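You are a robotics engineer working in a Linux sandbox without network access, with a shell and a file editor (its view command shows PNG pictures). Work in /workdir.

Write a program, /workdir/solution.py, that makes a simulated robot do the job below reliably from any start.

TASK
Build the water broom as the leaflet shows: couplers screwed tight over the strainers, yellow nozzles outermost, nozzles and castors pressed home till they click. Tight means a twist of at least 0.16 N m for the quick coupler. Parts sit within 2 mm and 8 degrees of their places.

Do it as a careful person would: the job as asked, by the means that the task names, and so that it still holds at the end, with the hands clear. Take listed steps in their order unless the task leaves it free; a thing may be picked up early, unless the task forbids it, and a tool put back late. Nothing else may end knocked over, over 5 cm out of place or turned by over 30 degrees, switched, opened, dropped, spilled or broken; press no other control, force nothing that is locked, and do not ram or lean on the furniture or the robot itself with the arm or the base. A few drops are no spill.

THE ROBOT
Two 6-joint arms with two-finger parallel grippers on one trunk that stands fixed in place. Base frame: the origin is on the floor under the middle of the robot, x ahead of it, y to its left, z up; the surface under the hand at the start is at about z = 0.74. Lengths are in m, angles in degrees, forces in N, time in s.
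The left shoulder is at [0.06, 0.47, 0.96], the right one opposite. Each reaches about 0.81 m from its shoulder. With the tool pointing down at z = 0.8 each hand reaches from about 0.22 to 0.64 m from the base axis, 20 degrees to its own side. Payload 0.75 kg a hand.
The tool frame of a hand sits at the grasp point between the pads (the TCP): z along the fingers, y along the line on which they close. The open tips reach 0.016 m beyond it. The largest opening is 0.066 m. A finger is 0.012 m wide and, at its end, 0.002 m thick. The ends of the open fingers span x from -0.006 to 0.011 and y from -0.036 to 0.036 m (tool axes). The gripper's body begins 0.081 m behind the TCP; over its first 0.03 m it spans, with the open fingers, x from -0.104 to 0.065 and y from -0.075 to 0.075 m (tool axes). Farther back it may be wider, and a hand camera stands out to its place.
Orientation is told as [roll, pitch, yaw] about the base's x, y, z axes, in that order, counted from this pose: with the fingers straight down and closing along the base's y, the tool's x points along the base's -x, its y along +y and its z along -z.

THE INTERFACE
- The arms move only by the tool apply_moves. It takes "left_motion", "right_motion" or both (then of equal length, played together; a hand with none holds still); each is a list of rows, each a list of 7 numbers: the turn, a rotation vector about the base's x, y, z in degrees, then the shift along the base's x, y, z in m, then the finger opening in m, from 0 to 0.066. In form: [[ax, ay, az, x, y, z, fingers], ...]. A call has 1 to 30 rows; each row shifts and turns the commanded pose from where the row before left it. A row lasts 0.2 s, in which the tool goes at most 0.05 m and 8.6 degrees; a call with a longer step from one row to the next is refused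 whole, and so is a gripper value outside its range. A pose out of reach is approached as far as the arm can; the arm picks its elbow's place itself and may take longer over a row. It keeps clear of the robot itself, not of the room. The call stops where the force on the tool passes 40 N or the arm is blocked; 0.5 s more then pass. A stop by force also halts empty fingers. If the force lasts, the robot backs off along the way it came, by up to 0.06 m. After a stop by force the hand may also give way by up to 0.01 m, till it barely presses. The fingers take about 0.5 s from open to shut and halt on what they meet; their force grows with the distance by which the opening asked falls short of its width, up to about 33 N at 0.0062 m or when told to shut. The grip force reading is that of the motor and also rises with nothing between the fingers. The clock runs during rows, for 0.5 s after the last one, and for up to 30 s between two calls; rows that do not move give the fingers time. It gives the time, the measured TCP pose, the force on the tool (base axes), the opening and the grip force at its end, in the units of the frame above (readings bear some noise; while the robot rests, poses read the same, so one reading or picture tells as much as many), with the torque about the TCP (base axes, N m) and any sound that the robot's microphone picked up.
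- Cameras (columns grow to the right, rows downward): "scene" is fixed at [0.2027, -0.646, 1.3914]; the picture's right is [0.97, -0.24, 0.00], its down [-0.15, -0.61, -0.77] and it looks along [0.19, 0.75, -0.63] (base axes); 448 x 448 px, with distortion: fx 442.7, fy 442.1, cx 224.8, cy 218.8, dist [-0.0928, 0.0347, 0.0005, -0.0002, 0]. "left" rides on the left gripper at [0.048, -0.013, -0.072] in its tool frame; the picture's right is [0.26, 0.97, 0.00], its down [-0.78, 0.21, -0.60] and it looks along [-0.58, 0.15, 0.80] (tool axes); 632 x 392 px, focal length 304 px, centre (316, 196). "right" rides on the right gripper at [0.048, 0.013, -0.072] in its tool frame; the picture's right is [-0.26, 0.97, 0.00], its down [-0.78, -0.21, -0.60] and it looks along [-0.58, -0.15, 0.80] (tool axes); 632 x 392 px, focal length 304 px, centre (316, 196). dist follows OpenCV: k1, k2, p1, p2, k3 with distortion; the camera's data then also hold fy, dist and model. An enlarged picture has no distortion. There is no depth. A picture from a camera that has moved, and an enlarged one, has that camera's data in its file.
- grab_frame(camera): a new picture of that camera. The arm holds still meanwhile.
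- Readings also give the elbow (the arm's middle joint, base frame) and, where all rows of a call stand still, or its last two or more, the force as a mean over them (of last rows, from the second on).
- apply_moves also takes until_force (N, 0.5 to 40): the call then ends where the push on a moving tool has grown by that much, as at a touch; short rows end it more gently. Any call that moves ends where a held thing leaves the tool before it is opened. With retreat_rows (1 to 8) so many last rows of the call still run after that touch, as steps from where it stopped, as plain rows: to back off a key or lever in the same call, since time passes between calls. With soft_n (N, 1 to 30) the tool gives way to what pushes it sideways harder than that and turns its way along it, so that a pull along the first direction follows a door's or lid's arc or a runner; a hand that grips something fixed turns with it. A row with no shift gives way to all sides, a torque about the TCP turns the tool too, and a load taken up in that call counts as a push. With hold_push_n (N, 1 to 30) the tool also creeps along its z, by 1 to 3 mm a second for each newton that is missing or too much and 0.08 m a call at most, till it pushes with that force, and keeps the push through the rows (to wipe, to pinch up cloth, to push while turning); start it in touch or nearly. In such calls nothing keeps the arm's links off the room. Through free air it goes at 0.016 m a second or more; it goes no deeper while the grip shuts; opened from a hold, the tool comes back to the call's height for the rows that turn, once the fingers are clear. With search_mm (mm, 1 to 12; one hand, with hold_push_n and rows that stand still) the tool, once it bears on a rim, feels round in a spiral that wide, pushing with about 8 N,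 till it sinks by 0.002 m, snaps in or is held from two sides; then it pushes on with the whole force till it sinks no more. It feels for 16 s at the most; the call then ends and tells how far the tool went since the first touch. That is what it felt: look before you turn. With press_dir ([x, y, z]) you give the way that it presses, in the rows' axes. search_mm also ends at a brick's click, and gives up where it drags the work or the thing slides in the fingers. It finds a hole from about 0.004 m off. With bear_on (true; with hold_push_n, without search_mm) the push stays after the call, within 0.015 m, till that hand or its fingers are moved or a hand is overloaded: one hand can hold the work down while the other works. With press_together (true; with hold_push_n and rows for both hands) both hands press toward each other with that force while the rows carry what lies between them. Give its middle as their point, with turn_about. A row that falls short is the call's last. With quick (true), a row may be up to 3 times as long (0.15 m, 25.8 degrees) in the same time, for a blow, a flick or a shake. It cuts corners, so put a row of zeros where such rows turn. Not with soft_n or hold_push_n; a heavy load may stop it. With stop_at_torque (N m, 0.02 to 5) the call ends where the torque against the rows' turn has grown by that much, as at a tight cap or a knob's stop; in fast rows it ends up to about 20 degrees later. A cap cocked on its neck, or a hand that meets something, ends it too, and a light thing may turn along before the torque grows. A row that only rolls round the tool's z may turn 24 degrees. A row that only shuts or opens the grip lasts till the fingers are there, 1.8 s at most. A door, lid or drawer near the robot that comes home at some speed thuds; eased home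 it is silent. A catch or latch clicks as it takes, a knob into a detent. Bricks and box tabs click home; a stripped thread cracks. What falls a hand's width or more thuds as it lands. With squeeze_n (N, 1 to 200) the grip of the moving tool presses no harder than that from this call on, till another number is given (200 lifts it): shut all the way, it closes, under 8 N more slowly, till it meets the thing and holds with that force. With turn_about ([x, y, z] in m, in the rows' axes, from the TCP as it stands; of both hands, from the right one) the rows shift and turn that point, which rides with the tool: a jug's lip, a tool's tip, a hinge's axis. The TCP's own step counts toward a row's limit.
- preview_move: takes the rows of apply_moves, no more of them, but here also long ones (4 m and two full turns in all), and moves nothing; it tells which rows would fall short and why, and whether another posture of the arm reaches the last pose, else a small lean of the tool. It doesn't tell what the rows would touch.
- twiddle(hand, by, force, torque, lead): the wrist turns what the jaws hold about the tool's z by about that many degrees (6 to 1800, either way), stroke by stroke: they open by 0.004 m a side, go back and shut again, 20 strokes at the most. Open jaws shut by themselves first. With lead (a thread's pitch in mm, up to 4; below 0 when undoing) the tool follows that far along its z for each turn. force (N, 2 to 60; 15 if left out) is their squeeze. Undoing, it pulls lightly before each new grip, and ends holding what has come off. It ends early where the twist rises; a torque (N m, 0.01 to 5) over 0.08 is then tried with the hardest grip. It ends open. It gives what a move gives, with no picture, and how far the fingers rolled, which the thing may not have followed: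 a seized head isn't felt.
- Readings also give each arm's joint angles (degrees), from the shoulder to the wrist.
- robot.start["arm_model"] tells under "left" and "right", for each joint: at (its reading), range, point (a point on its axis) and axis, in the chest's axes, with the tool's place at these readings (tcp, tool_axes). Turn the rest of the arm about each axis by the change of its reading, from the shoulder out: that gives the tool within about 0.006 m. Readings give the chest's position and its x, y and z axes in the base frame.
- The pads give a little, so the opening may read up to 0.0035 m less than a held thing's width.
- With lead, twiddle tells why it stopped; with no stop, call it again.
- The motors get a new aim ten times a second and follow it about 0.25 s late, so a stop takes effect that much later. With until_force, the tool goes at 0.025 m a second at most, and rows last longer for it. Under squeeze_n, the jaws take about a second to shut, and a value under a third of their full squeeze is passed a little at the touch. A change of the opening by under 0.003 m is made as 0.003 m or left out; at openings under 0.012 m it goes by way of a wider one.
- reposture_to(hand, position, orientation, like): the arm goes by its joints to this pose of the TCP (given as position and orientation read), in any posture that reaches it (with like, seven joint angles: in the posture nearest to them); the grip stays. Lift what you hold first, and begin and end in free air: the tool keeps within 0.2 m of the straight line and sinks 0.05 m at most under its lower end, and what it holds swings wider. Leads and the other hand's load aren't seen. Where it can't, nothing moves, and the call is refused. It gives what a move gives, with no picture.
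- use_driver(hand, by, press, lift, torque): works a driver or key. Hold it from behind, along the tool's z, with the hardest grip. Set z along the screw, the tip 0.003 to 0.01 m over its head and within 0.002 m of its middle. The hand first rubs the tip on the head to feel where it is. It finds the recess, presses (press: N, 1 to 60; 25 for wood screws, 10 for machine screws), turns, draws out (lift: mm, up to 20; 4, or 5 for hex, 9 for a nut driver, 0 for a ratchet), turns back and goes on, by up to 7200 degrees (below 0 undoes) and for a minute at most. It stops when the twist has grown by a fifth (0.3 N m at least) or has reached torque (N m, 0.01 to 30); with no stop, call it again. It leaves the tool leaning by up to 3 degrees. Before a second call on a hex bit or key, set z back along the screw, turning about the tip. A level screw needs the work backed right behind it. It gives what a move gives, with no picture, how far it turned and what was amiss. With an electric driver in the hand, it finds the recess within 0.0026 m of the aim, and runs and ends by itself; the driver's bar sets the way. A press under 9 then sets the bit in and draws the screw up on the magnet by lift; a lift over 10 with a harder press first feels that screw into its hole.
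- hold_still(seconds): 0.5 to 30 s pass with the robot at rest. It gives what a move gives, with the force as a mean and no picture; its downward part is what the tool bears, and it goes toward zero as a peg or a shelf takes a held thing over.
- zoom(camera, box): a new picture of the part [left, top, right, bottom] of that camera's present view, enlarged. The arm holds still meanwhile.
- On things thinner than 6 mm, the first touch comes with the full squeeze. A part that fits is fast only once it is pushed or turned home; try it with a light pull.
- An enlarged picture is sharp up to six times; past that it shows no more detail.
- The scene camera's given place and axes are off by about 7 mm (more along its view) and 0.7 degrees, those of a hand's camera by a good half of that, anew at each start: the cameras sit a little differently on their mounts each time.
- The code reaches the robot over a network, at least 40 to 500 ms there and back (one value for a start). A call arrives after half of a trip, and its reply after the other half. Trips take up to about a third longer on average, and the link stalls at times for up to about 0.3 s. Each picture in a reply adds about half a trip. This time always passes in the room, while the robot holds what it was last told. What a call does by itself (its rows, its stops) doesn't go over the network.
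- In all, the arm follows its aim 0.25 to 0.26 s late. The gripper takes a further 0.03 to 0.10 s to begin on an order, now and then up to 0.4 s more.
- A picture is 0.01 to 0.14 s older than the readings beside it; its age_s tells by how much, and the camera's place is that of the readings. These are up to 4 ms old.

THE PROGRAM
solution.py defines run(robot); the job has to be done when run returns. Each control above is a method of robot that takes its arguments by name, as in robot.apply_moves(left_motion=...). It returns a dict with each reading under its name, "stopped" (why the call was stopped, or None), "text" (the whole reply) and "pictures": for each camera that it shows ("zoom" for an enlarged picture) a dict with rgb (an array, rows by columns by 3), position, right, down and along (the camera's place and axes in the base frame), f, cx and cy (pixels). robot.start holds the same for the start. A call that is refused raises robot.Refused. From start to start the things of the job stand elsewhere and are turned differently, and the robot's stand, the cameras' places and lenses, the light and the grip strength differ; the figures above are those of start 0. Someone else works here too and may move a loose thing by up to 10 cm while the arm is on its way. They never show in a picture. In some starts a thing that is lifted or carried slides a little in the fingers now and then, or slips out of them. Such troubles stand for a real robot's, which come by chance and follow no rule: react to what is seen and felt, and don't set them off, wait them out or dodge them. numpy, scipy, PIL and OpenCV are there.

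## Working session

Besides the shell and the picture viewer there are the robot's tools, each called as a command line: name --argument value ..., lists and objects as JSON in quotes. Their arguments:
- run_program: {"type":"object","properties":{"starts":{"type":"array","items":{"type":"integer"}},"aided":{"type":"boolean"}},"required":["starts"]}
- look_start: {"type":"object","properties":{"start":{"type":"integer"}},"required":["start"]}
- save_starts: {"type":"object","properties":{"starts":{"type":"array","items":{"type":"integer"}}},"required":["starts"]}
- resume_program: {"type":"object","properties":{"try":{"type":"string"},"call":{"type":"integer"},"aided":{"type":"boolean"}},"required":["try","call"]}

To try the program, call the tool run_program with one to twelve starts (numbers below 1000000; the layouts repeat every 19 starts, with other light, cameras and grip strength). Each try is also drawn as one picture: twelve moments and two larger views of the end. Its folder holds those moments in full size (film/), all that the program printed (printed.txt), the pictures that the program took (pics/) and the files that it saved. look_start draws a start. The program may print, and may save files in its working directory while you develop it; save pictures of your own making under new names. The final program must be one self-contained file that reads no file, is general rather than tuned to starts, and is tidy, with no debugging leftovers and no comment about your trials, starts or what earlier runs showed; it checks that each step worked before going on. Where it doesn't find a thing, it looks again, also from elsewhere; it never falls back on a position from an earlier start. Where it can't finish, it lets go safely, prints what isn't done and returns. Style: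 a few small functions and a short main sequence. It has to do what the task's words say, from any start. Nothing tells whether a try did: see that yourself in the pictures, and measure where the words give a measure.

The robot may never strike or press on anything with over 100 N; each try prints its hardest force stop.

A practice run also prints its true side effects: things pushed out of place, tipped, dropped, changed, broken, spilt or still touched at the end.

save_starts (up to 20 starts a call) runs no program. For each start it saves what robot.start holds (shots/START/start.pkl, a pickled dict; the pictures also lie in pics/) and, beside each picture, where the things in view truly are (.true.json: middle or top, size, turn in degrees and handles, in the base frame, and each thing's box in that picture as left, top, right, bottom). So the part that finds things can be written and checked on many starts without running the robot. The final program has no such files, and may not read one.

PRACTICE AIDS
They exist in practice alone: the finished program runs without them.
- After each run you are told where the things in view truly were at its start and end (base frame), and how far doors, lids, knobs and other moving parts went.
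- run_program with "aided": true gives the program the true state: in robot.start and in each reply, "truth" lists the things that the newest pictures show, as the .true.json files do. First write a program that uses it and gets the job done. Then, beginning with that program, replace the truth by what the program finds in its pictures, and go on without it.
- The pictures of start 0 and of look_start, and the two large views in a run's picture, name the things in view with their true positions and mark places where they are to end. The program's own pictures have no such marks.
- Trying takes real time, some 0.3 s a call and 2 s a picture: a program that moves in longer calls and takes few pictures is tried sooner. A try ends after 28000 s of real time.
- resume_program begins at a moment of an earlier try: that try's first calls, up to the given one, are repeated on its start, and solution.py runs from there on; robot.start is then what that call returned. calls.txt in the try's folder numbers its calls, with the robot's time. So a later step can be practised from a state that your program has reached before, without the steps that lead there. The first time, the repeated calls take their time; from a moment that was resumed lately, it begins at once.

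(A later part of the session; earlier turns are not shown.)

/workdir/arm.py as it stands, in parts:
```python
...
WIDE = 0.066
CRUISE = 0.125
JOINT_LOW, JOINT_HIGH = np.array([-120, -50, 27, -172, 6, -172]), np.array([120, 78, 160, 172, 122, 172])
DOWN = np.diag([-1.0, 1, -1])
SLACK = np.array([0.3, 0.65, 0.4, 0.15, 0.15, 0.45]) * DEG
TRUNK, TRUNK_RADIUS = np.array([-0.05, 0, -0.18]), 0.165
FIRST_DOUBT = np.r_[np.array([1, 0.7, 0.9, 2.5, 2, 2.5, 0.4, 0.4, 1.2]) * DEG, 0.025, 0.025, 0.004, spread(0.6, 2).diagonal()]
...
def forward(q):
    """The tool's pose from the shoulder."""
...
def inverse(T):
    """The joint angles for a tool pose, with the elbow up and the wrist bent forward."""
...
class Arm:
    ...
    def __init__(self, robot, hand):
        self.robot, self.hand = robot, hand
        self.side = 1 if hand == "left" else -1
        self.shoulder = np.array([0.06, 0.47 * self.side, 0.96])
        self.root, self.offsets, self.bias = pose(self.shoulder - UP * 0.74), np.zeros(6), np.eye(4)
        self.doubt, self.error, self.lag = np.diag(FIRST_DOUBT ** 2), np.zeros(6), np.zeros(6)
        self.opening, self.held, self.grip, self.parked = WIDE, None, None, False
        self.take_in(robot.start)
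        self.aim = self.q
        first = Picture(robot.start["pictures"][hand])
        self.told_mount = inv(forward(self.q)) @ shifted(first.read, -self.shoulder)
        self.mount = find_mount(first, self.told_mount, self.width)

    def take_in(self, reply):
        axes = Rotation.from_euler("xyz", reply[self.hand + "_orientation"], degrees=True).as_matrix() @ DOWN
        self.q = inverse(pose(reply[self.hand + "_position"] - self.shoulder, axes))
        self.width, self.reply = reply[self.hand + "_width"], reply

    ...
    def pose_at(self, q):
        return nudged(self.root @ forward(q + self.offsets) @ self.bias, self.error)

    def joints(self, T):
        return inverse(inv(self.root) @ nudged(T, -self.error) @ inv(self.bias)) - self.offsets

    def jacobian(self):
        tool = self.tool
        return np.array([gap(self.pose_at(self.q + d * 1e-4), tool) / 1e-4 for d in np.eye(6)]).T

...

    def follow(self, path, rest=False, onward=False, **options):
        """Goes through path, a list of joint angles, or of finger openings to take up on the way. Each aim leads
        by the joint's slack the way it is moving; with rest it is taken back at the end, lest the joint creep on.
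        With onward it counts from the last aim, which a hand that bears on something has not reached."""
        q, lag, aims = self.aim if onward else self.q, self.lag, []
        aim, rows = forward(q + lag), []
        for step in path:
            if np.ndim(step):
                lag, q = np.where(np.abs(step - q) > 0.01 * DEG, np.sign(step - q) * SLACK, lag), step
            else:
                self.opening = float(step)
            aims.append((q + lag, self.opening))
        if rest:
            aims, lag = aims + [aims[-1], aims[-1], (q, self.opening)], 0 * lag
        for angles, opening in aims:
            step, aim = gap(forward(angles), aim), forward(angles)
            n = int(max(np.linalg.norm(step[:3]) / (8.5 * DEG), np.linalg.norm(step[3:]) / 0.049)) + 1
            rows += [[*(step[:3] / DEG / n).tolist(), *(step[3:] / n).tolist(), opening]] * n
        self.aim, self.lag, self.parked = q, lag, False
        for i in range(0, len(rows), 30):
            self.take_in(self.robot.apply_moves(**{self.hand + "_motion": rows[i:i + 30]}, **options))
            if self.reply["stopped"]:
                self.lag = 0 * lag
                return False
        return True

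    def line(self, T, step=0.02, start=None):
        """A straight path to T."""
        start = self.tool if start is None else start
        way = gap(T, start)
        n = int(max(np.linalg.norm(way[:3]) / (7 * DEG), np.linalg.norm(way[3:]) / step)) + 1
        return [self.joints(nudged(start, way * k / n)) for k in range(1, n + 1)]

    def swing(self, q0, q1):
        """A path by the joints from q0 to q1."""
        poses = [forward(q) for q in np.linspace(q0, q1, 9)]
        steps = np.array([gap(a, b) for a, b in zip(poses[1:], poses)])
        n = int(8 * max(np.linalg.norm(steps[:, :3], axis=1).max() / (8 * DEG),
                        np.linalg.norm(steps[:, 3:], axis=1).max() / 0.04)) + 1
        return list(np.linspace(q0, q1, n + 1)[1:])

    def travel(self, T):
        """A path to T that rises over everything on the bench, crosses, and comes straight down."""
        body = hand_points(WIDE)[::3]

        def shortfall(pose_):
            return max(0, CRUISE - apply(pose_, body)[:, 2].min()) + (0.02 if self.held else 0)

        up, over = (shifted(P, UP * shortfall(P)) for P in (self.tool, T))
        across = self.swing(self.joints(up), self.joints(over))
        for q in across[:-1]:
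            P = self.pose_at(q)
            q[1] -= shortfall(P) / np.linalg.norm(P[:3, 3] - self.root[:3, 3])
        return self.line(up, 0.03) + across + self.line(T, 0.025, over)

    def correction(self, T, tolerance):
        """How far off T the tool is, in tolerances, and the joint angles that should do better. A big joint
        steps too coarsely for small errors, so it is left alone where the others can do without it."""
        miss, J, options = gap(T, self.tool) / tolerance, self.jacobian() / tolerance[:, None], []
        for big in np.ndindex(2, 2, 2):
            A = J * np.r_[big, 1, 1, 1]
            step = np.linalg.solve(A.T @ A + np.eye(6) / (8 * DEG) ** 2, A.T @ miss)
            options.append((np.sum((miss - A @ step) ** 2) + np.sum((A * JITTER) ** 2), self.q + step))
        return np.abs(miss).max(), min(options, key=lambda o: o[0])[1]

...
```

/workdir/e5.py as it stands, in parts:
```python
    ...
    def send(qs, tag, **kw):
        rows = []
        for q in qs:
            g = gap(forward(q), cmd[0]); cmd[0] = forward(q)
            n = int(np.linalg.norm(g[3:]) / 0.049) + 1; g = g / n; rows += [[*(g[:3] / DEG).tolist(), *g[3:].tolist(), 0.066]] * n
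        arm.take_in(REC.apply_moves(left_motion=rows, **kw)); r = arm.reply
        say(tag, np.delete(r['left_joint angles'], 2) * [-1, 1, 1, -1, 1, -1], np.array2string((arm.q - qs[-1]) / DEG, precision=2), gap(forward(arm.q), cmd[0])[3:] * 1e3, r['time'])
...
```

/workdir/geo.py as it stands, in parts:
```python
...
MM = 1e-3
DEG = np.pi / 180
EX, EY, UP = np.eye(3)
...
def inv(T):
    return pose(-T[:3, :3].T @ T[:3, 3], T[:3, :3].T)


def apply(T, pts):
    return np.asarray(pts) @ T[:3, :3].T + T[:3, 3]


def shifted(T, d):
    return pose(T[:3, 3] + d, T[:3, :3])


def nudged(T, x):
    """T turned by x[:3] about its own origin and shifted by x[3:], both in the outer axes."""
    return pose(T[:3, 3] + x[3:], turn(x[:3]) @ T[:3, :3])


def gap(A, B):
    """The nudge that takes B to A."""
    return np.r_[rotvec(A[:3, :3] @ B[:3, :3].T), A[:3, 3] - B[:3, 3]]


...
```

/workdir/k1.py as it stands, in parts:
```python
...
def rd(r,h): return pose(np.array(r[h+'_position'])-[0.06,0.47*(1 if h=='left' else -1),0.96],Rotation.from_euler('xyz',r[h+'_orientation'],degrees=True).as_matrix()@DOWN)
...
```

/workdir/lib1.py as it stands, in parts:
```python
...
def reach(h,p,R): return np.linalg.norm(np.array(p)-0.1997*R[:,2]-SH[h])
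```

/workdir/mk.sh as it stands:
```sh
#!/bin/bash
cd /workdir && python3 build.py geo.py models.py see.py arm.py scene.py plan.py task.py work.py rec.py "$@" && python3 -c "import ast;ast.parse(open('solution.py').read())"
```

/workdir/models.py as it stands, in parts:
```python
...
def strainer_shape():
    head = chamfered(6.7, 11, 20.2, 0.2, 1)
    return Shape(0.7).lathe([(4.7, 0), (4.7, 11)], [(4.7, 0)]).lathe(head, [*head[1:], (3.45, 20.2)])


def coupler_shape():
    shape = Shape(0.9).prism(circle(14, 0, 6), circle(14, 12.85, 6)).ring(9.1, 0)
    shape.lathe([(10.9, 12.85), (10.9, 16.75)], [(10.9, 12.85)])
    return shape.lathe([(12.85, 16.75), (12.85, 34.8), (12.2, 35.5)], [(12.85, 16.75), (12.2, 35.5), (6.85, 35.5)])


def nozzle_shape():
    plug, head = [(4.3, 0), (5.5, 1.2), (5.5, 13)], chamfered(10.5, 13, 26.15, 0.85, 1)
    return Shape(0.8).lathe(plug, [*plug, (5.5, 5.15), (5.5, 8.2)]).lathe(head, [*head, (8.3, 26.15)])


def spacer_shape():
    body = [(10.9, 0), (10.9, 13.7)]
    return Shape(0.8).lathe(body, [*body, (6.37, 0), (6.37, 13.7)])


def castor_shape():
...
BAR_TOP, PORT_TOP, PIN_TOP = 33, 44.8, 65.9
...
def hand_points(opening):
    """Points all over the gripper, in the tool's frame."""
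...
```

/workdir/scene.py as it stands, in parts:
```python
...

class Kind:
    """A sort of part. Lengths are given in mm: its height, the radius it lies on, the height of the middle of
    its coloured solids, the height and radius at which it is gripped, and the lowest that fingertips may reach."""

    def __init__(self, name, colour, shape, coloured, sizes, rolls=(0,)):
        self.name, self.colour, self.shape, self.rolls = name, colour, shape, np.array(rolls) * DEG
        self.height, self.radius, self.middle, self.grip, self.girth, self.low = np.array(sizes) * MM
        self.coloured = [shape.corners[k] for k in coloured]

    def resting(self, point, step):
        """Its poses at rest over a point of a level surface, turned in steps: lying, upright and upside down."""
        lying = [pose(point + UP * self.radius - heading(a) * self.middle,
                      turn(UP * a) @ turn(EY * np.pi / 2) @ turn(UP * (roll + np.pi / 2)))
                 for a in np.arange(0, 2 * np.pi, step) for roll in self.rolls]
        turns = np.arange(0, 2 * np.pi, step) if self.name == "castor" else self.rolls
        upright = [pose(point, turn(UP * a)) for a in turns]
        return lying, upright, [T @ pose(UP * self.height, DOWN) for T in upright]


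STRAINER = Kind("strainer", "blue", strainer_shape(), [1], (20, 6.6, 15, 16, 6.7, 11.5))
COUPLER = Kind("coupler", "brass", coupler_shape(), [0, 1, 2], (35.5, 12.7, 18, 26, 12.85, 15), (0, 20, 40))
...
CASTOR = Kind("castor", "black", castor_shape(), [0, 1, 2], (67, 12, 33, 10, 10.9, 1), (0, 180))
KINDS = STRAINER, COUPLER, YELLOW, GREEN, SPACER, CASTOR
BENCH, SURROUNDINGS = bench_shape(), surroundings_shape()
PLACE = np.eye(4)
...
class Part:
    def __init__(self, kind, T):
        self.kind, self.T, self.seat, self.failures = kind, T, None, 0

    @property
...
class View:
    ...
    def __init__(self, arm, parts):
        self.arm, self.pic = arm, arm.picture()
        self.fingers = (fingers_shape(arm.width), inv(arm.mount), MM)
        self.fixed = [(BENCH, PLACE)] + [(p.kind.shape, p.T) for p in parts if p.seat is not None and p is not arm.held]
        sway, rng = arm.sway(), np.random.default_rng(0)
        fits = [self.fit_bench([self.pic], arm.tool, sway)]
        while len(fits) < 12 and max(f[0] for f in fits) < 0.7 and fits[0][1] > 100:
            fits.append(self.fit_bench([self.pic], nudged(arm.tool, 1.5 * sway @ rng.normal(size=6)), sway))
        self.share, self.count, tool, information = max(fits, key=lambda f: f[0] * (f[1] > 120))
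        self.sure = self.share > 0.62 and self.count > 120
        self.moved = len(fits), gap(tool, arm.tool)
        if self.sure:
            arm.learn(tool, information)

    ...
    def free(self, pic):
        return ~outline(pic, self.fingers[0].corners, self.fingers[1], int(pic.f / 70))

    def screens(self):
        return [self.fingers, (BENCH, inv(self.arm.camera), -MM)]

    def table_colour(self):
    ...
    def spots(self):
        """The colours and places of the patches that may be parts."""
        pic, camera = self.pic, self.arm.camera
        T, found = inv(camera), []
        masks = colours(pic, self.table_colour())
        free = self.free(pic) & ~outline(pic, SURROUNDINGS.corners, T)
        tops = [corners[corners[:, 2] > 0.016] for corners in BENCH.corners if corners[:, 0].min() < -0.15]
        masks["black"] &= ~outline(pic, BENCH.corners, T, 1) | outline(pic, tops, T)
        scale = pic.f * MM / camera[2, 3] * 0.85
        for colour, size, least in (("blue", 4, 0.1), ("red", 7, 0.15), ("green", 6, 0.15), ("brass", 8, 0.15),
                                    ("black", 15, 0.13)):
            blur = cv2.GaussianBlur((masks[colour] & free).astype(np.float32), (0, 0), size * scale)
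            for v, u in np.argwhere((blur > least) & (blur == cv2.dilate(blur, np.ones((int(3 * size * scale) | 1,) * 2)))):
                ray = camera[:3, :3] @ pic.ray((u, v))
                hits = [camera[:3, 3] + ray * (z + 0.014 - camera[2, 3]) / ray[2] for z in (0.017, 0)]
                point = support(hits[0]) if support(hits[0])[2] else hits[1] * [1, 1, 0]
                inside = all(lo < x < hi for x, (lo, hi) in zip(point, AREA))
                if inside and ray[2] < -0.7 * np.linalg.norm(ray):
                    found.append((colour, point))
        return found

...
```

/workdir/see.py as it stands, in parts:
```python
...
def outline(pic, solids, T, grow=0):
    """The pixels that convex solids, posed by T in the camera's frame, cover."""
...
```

View /workdir/v/a.png

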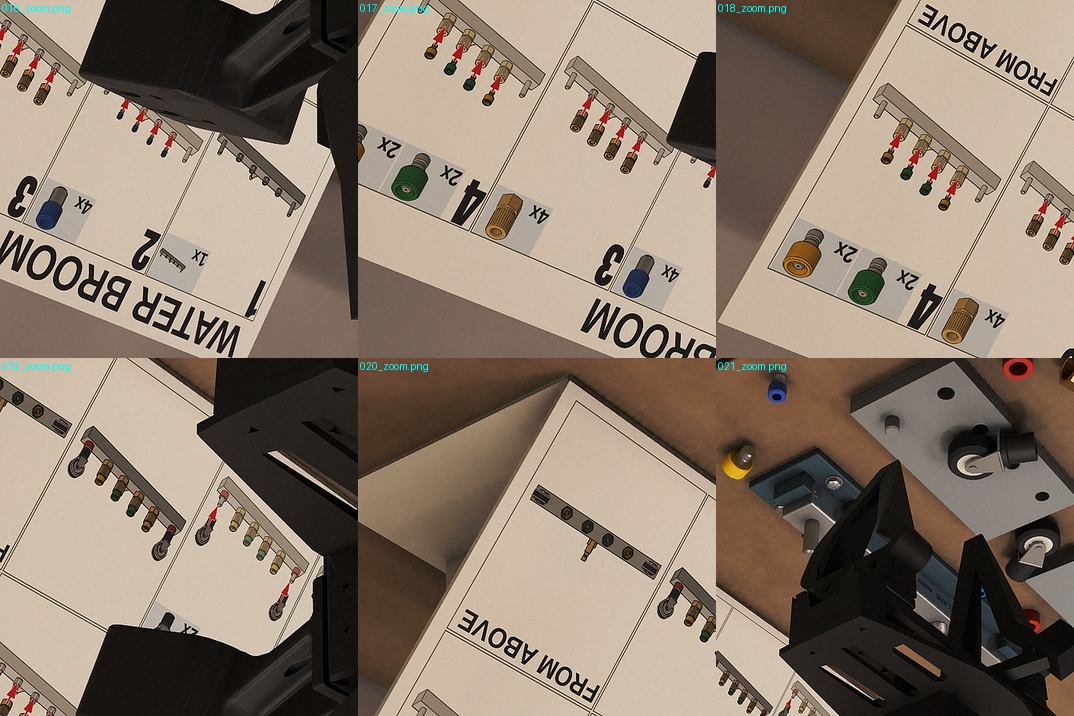

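```bash
cd /workdir && cp -r /workdir/*.py /tmp/ 2>/dev/null; mkdir -p bak3 && cp *.py bak3/ && python3 - <<'EOF'
import re
s=open('arm.py').read()
s=s.replace('''CRUISE = 0.125
''','''SAG = 0.005
''')
s=s.replace('''SLACK = np.array([0.3, 0.65, 0.4, 0.15, 0.15, 0.45]) * DEG
''','''SLACK = np.array([0.3, 0.65, 0.3, 0.15, 0.15, 0.3]) * DEG
STIFFNESS = np.array([150, 350, 380, 50, 55, 30])
''')
s=s.replace('''self.opening, self.held, self.grip, self.parked = WIDE, None, None, False
''','''self.opening, self.held, self.grip, self.parked, self.clicks = WIDE, None, None, False, 0
''')
old=s[s.index("    def follow(self"):s.index("    def line(self")]
new='''    def send(self, rows, **options):
        """Plays rows, and tells whether all were played. A stop leaves the aim where the hand is, which is too low."""
        self.parked = False
        for i in range(0, len(rows), 30):
            self.take_in(self.robot.apply_moves(**{self.hand + "_motion": rows[i:i + 30]}, **options))
            self.clicks += any(word in str(self.reply.get("heard")) for word in ("snap", "click"))
            if self.reply["stopped"]:
                self.aim, self.lag = self.q, self.joints(shifted(self.tool, -UP * SAG)) - self.q
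                return False
        return True

    def follow(self, path, rest=False, onward=False):
        """Goes through path, a list of joint angles, or of finger openings to take up on the way. Each aim leads
        by the joint's slack the way it is moving; with rest it is taken back at the end, lest the joint creep on.
        With onward it counts from the last aim, which a hand that bears on something has not reached."""
        q, lag, aims = self.aim if onward else self.q, self.lag, []
        aim, rows = forward(q + lag), []
        lag = lag.clip(-SLACK, SLACK)
        for step in path:
            if np.ndim(step):
                lag, q = np.where(np.abs(step - q) > 0.01 * DEG, np.sign(step - q) * SLACK, lag), step
            else:
                self.opening = float(step)
            aims.append((q + lag, self.opening))
        if rest:
            aims, lag = aims + [aims[-1], aims[-1], (q, self.opening)], 0 * lag
        for angles, opening in aims:
            step, aim = gap(forward(angles), aim), forward(angles)
            n = int(max(np.linalg.norm(step[:3]) / (8.5 * DEG), np.linalg.norm(step[3:]) / 0.049)) + 1
            rows += [[*(step[:3] / DEG / n).tolist(), *(step[3:] / n).tolist(), opening]] * n
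        self.aim, self.lag = q, lag
        return self.send(rows)

    def seek(self):
        """Lowers a held part, feeling round for its hole, till it bears. A search that runs out keeps pushing;
        a stop on force ends that."""
        if self.send([[0.0] * 7] * 10, hold_push_n=3, search_mm=4, press_dir=[0, 0, -1]):
            self.send([[0, 0, 0, 0, 0, -0.004, 0]] * 5, until_force=1)

    def bear(self, T, point, force):
        """Stays at T and presses straight down through point, aiming each joint as far on as it will give."""
        load = np.r_[np.cross(point - T[:3, 3], -UP), -UP] * force
        aim = self.joints(T) + self.jacobian().T @ load / STIFFNESS
        return self.follow([(self.aim + aim) / 2, aim, aim], onward=True)

'''
s=s.replace(old,new)
old=s[s.index("    def travel(self"):s.index("    def correction(self")]
new='''    def travel(self, T, ceiling):
        """A path to T that rises over the height ceiling, crosses, and comes straight down."""
        body = hand_points(self.opening)[::3]
        if self.held:
            body = np.r_[body, apply(self.grip, np.vstack(self.held.kind.shape.corners))]

        def shortfall(pose_):
            return max(0, ceiling - apply(pose_, body)[:, 2].min())

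        up, over = (shifted(P, UP * shortfall(P)) for P in (self.tool, T))
        across = self.swing(self.joints(up), self.joints(over))
        for q in across[:-1]:
            P = self.pose_at(q)
            q[1] -= shortfall(P) / np.linalg.norm(P[:3, 3] - self.root[:3, 3])
        return self.line(up, 0.025) + across + self.line(T, 0.02, over)

'''
s=s.replace(old,new)
open('arm.py','w').write(s)

s=open('scene.py').read()
old=s[s.index("class Kind:"):s.index("    def resting(self")]
new='''class Kind:
    """A sort of part. sizes are, in mm: its height, the radius it lies on, the height of the middle of its coloured
    solids, the height and radius at which it is gripped, and the lowest that fingertips may reach. levels are the
    heights of its foot over the table: where it meets what takes it, where it comes to rest, and when it is home."""

    def __init__(self, name, colour, shape, coloured, sizes, levels, rolls=(0,)):
        self.name, self.colour, self.shape, self.rolls = name, colour, shape, np.array(rolls) * DEG
        self.height, self.radius, self.middle, self.grip, self.girth, self.low = np.array(sizes) * MM
        self.mouth, self.rest, self.home = np.array(levels) * MM
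        self.coloured = [shape.corners[k] for k in coloured]

'''
s=s.replace(old,new)
old=s[s.index('STRAINER = Kind('):s.index("KINDS = ")]
new='''STRAINER = Kind("strainer", "blue", strainer_shape(), [1], (20, 6.6, 15, 16, 6.7, 11.5), (PORT_TOP, 33.8, 33.8))
COUPLER = Kind("coupler", "brass", coupler_shape(), [0, 1, 2], (35.5, 12.7, 18, 26, 12.85, 15), (54, 37.2, BAR_TOP),
               (0, 20, 40))
YELLOW, GREEN = (Kind(colour + " nozzle", colour, nozzle_shape(), [1], (26, 10.5, 19.5, 20.5, 10.5, 15),
                      (68.5, 61.5, 55.5)) for colour in ("yellow", "green"))
SPACER = Kind("spacer", "red", spacer_shape(), [0], (14, 11, 7, 7, 10.9, 2.5), (PIN_TOP, BAR_TOP, BAR_TOP))
CASTOR = Kind("castor", "black", castor_shape(), [0, 1, 2], (67, 12, 33, 11, 10.9, 2), (PIN_TOP, 47.6, 46.5), (0, 180))
'''
s=s.replace(old,new)
s=s.replace('''KINDS = STRAINER, COUPLER, YELLOW, GREEN, SPACER, CASTOR
''','''KINDS = {STRAINER: 4, COUPLER: 4, YELLOW: 2, GREEN: 2, SPACER: 2, CASTOR: 2}
''')
s=s.replace('''        self.kind, self.T, self.seat, self.failures = kind, T, None, 0
''','''        self.kind, self.T, self.seated, self.failures = kind, T, False, 0
''')
s=s.replace('''self.fixed = [(BENCH, PLACE)] + [(p.kind.shape, p.T) for p in parts if p.seat is not None and p is not arm.held]''',
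'''self.fixed = [(BENCH, PLACE)] + [(p.kind.shape, p.T) for p in parts if p.seated]''')
s=s.replace('''        free = self.free(pic) & ~outline(pic, SURROUNDINGS.corners, T)
''','''        free = self.free(pic) & ~outline(pic, SURROUNDINGS.corners, T)
        for shape, seat in self.fixed[1:]:
            free &= ~outline(pic, shape.corners, T @ seat, 4)
''')
s=s.replace('''    def screens(self):
        return [self.fingers, (BENCH, inv(self.arm.camera), -MM)]
''','''    def screens(self, part=None):
        """What may hide a part."""
        things = [(shape, T) for shape, T in self.fixed if part is None or T is not part.T]
        return [self.fingers] + [(shape, inv(self.arm.camera) @ T, -MM) for shape, T in things]
''')
open('scene.py','w').write(s)
EOF
grep -n "seat" plan.py | head -40
```

```text
104:def seatings(kind, point):
113:    """Finds the next move that brings a part of some kind to a seat: straight there, or by a resting place
116:    def __init__(self, arms, parts, kind, seat):
117:        self.arms, self.parts, self.kind, self.seat = arms, parts, kind, seat
118:        fitted = Obstacles([p for p in parts if p.seat is not None and np.linalg.norm((p.T[:3, 3] - seat)[:2]) > 0.01])
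121:            setting(arm, kind, grasp_pose(kind, tilt, DEPTHS[0], a), seatings(kind, seat), fitted)[0] > 0
124:    def direct(self, part, T, obstacles, seat_obstacles):
129:                    worth, tool = setting(arm, self.kind, grasp.G, seatings(self.kind, self.seat), seat_obstacles)
159:    def relay(self, part, others, obstacles, seat_obstacles):
171:                            onward[key] = self.direct(part, T, obstacles, seat_obstacles).merit
180:        loose = [p for p in self.parts if p.kind is self.kind and p.seat is None]
185:                [p for p in others if p.seat is None or np.linalg.norm((p.T[:3, 3] - self.seat)[:2]) > 0.01])))
```

```bash
cd /workdir && grep -n "def send\|def seek\|def bear\|def travel\|SAG\|STIFFNESS" arm.py && grep -n "levels\|seated\|KINDS\|def screens" scene.py && ls bak3 | wc -l && python3 -c "import scene"
```

```text
8:SAG = 0.005
12:STIFFNESS = np.array([150, 350, 380, 50, 55, 30])
108:    def bearing(self, point):
118:    def send(self, rows, **options):
125:                self.aim, self.lag = self.q, self.joints(shifted(self.tool, -UP * SAG)) - self.q
151:    def seek(self):
157:    def bear(self, T, point, force):
160:        aim = self.joints(T) + self.jacobian().T @ load / STIFFNESS
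178:    def travel(self, T, ceiling):
8:    solids, the height and radius at which it is gripped, and the lowest that fingertips may reach. levels are the
11:    def __init__(self, name, colour, shape, coloured, sizes, levels, rolls=(0,)):
14:        self.mouth, self.rest, self.home = np.array(levels) * MM
34:KINDS = {STRAINER: 4, COUPLER: 4, YELLOW: 2, GREEN: 2, SPACER: 2, CASTOR: 2}
95:        self.kind, self.T, self.seated, self.failures = kind, T, False, 0
114:        self.fixed = [(BENCH, PLACE)] + [(p.kind.shape, p.T) for p in parts if p.seated]
144:    def screens(self, part=None):
56
```

```bash
cd /workdir && cat > k3.py <<'EOF'
exec(open('k1.py').read().split('D=[]')[0])
import sys
for run in sys.argv[1:]:
    last={}
    for n,k,r,dt in load(run,False):
        if n=='start' and 'left_position' in r: last={h:rd(r,h) for h in ('left','right')}
        if n!='apply_moves': continue
        h='left' if 'left_motion' in k else 'right'; rows=k[h+'_motion']
        if h in last and len(rows)>=10 and 'hold_push_n' not in k:
            C=last[h]
            for row in rows: C=nudged(C,np.r_[np.array(row[:3])*DEG,row[3:6]])
            T=rd(r,h); print(r['n'],h,len(rows),'miss',gap(T,C)*np.r_[[1/DEG]*3,[1e3]*3],'dq',(inverse(T)-inverse(C))/DEG,'q',(inverse(T)/DEG).round())
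        last={x:rd(r,x) for x in ('left','right')}
EOF
python3 k3.py 023_start4
```

```text
351 right 22 miss [ 1.2  -1.27 -1.02  4.05  5.2  20.21] dq [ 0.24  0.01 -3.85  1.22  2.52  1.39] q [  0. -13.  99.   3.  94.   2.]
352 left 21 miss [ 0.34  0.31  0.25 -0.74  6.11 -6.25] dq [ 0.41  0.25  1.07 -0.43 -0.85  0.55] q [-54.  38.  98.  -4.  23.   9.]
363 left 21 miss [-0.82  1.7  -0.04  4.06 -0.76  6.44] dq [ 1.    0.11 -1.25 -2.15  1.82  1.58] q [-60.  63.  55. -22.  53.  69.]
369 left 30 miss [ 2.64  0.81 -1.37  0.79 -5.81 13.11] dq [-0.52  1.19 -5.9   4.38  5.73 -5.49] q [-52.  52.  62. -39.  58. -96.]
373 left 10 miss [ 0.29  0.29  0.13 -1.23  1.54 -3.04] dq [-0.01  0.18  0.28 -0.15 -0.08  0.02] q [-55.  63.  66. -50.  42. -85.]
379 left 26 miss [ 1.37  3.21 -1.69  0.39 -1.59  7.16] dq [  0.74  -0.69  -2.26 -11.98   0.2   13.48] q [-51.  58.  59.  56.  30. -78.]
411 left 25 miss [-0.85 -1.27  0.65  5.25 -7.34 14.4 ] dq [-1.09  0.16 -2.85 -0.78  1.42 -1.72] q [ -1. -13. 102.   0.  89.  -5.]
412 right 21 miss [ 0.15  0.7   0.25 -2.84 -1.15 -2.43] dq [-0.23  0.28  0.3   1.22  0.5  -1.42] q [ 35.  28. 119.  53.  21. -84.]
421 right 17 miss [-0.75 -0.85  0.55  1.34  5.58 -0.95] dq [ 0.78  0.69 -1.01 -1.7   0.01  1.09] q [33. 51. 67. -1. 40.  6.]
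437 right 20 miss [-1.48 -0.62 -0.29 -0.03 -1.14  5.57] dq [ 0.29 -0.97  0.2  -1.12  0.18  1.55] q [31. 63. 52. 32. 92. 48.]
440 right 10 miss [-0.   -0.44  0.12  1.41  1.1   1.52] dq [ 0.1  -0.1  -0.36 -0.22  0.01  0.15] q [33. 63. 59. 33. 85. 45.]
446 right 27 miss [-1.03  0.28  1.55 -2.24  0.04  4.09] dq [-0.04 -0.97  0.7   0.53 -0.64 -2.39] q [ 43.  48.  85. -83.  31. 112.]
```

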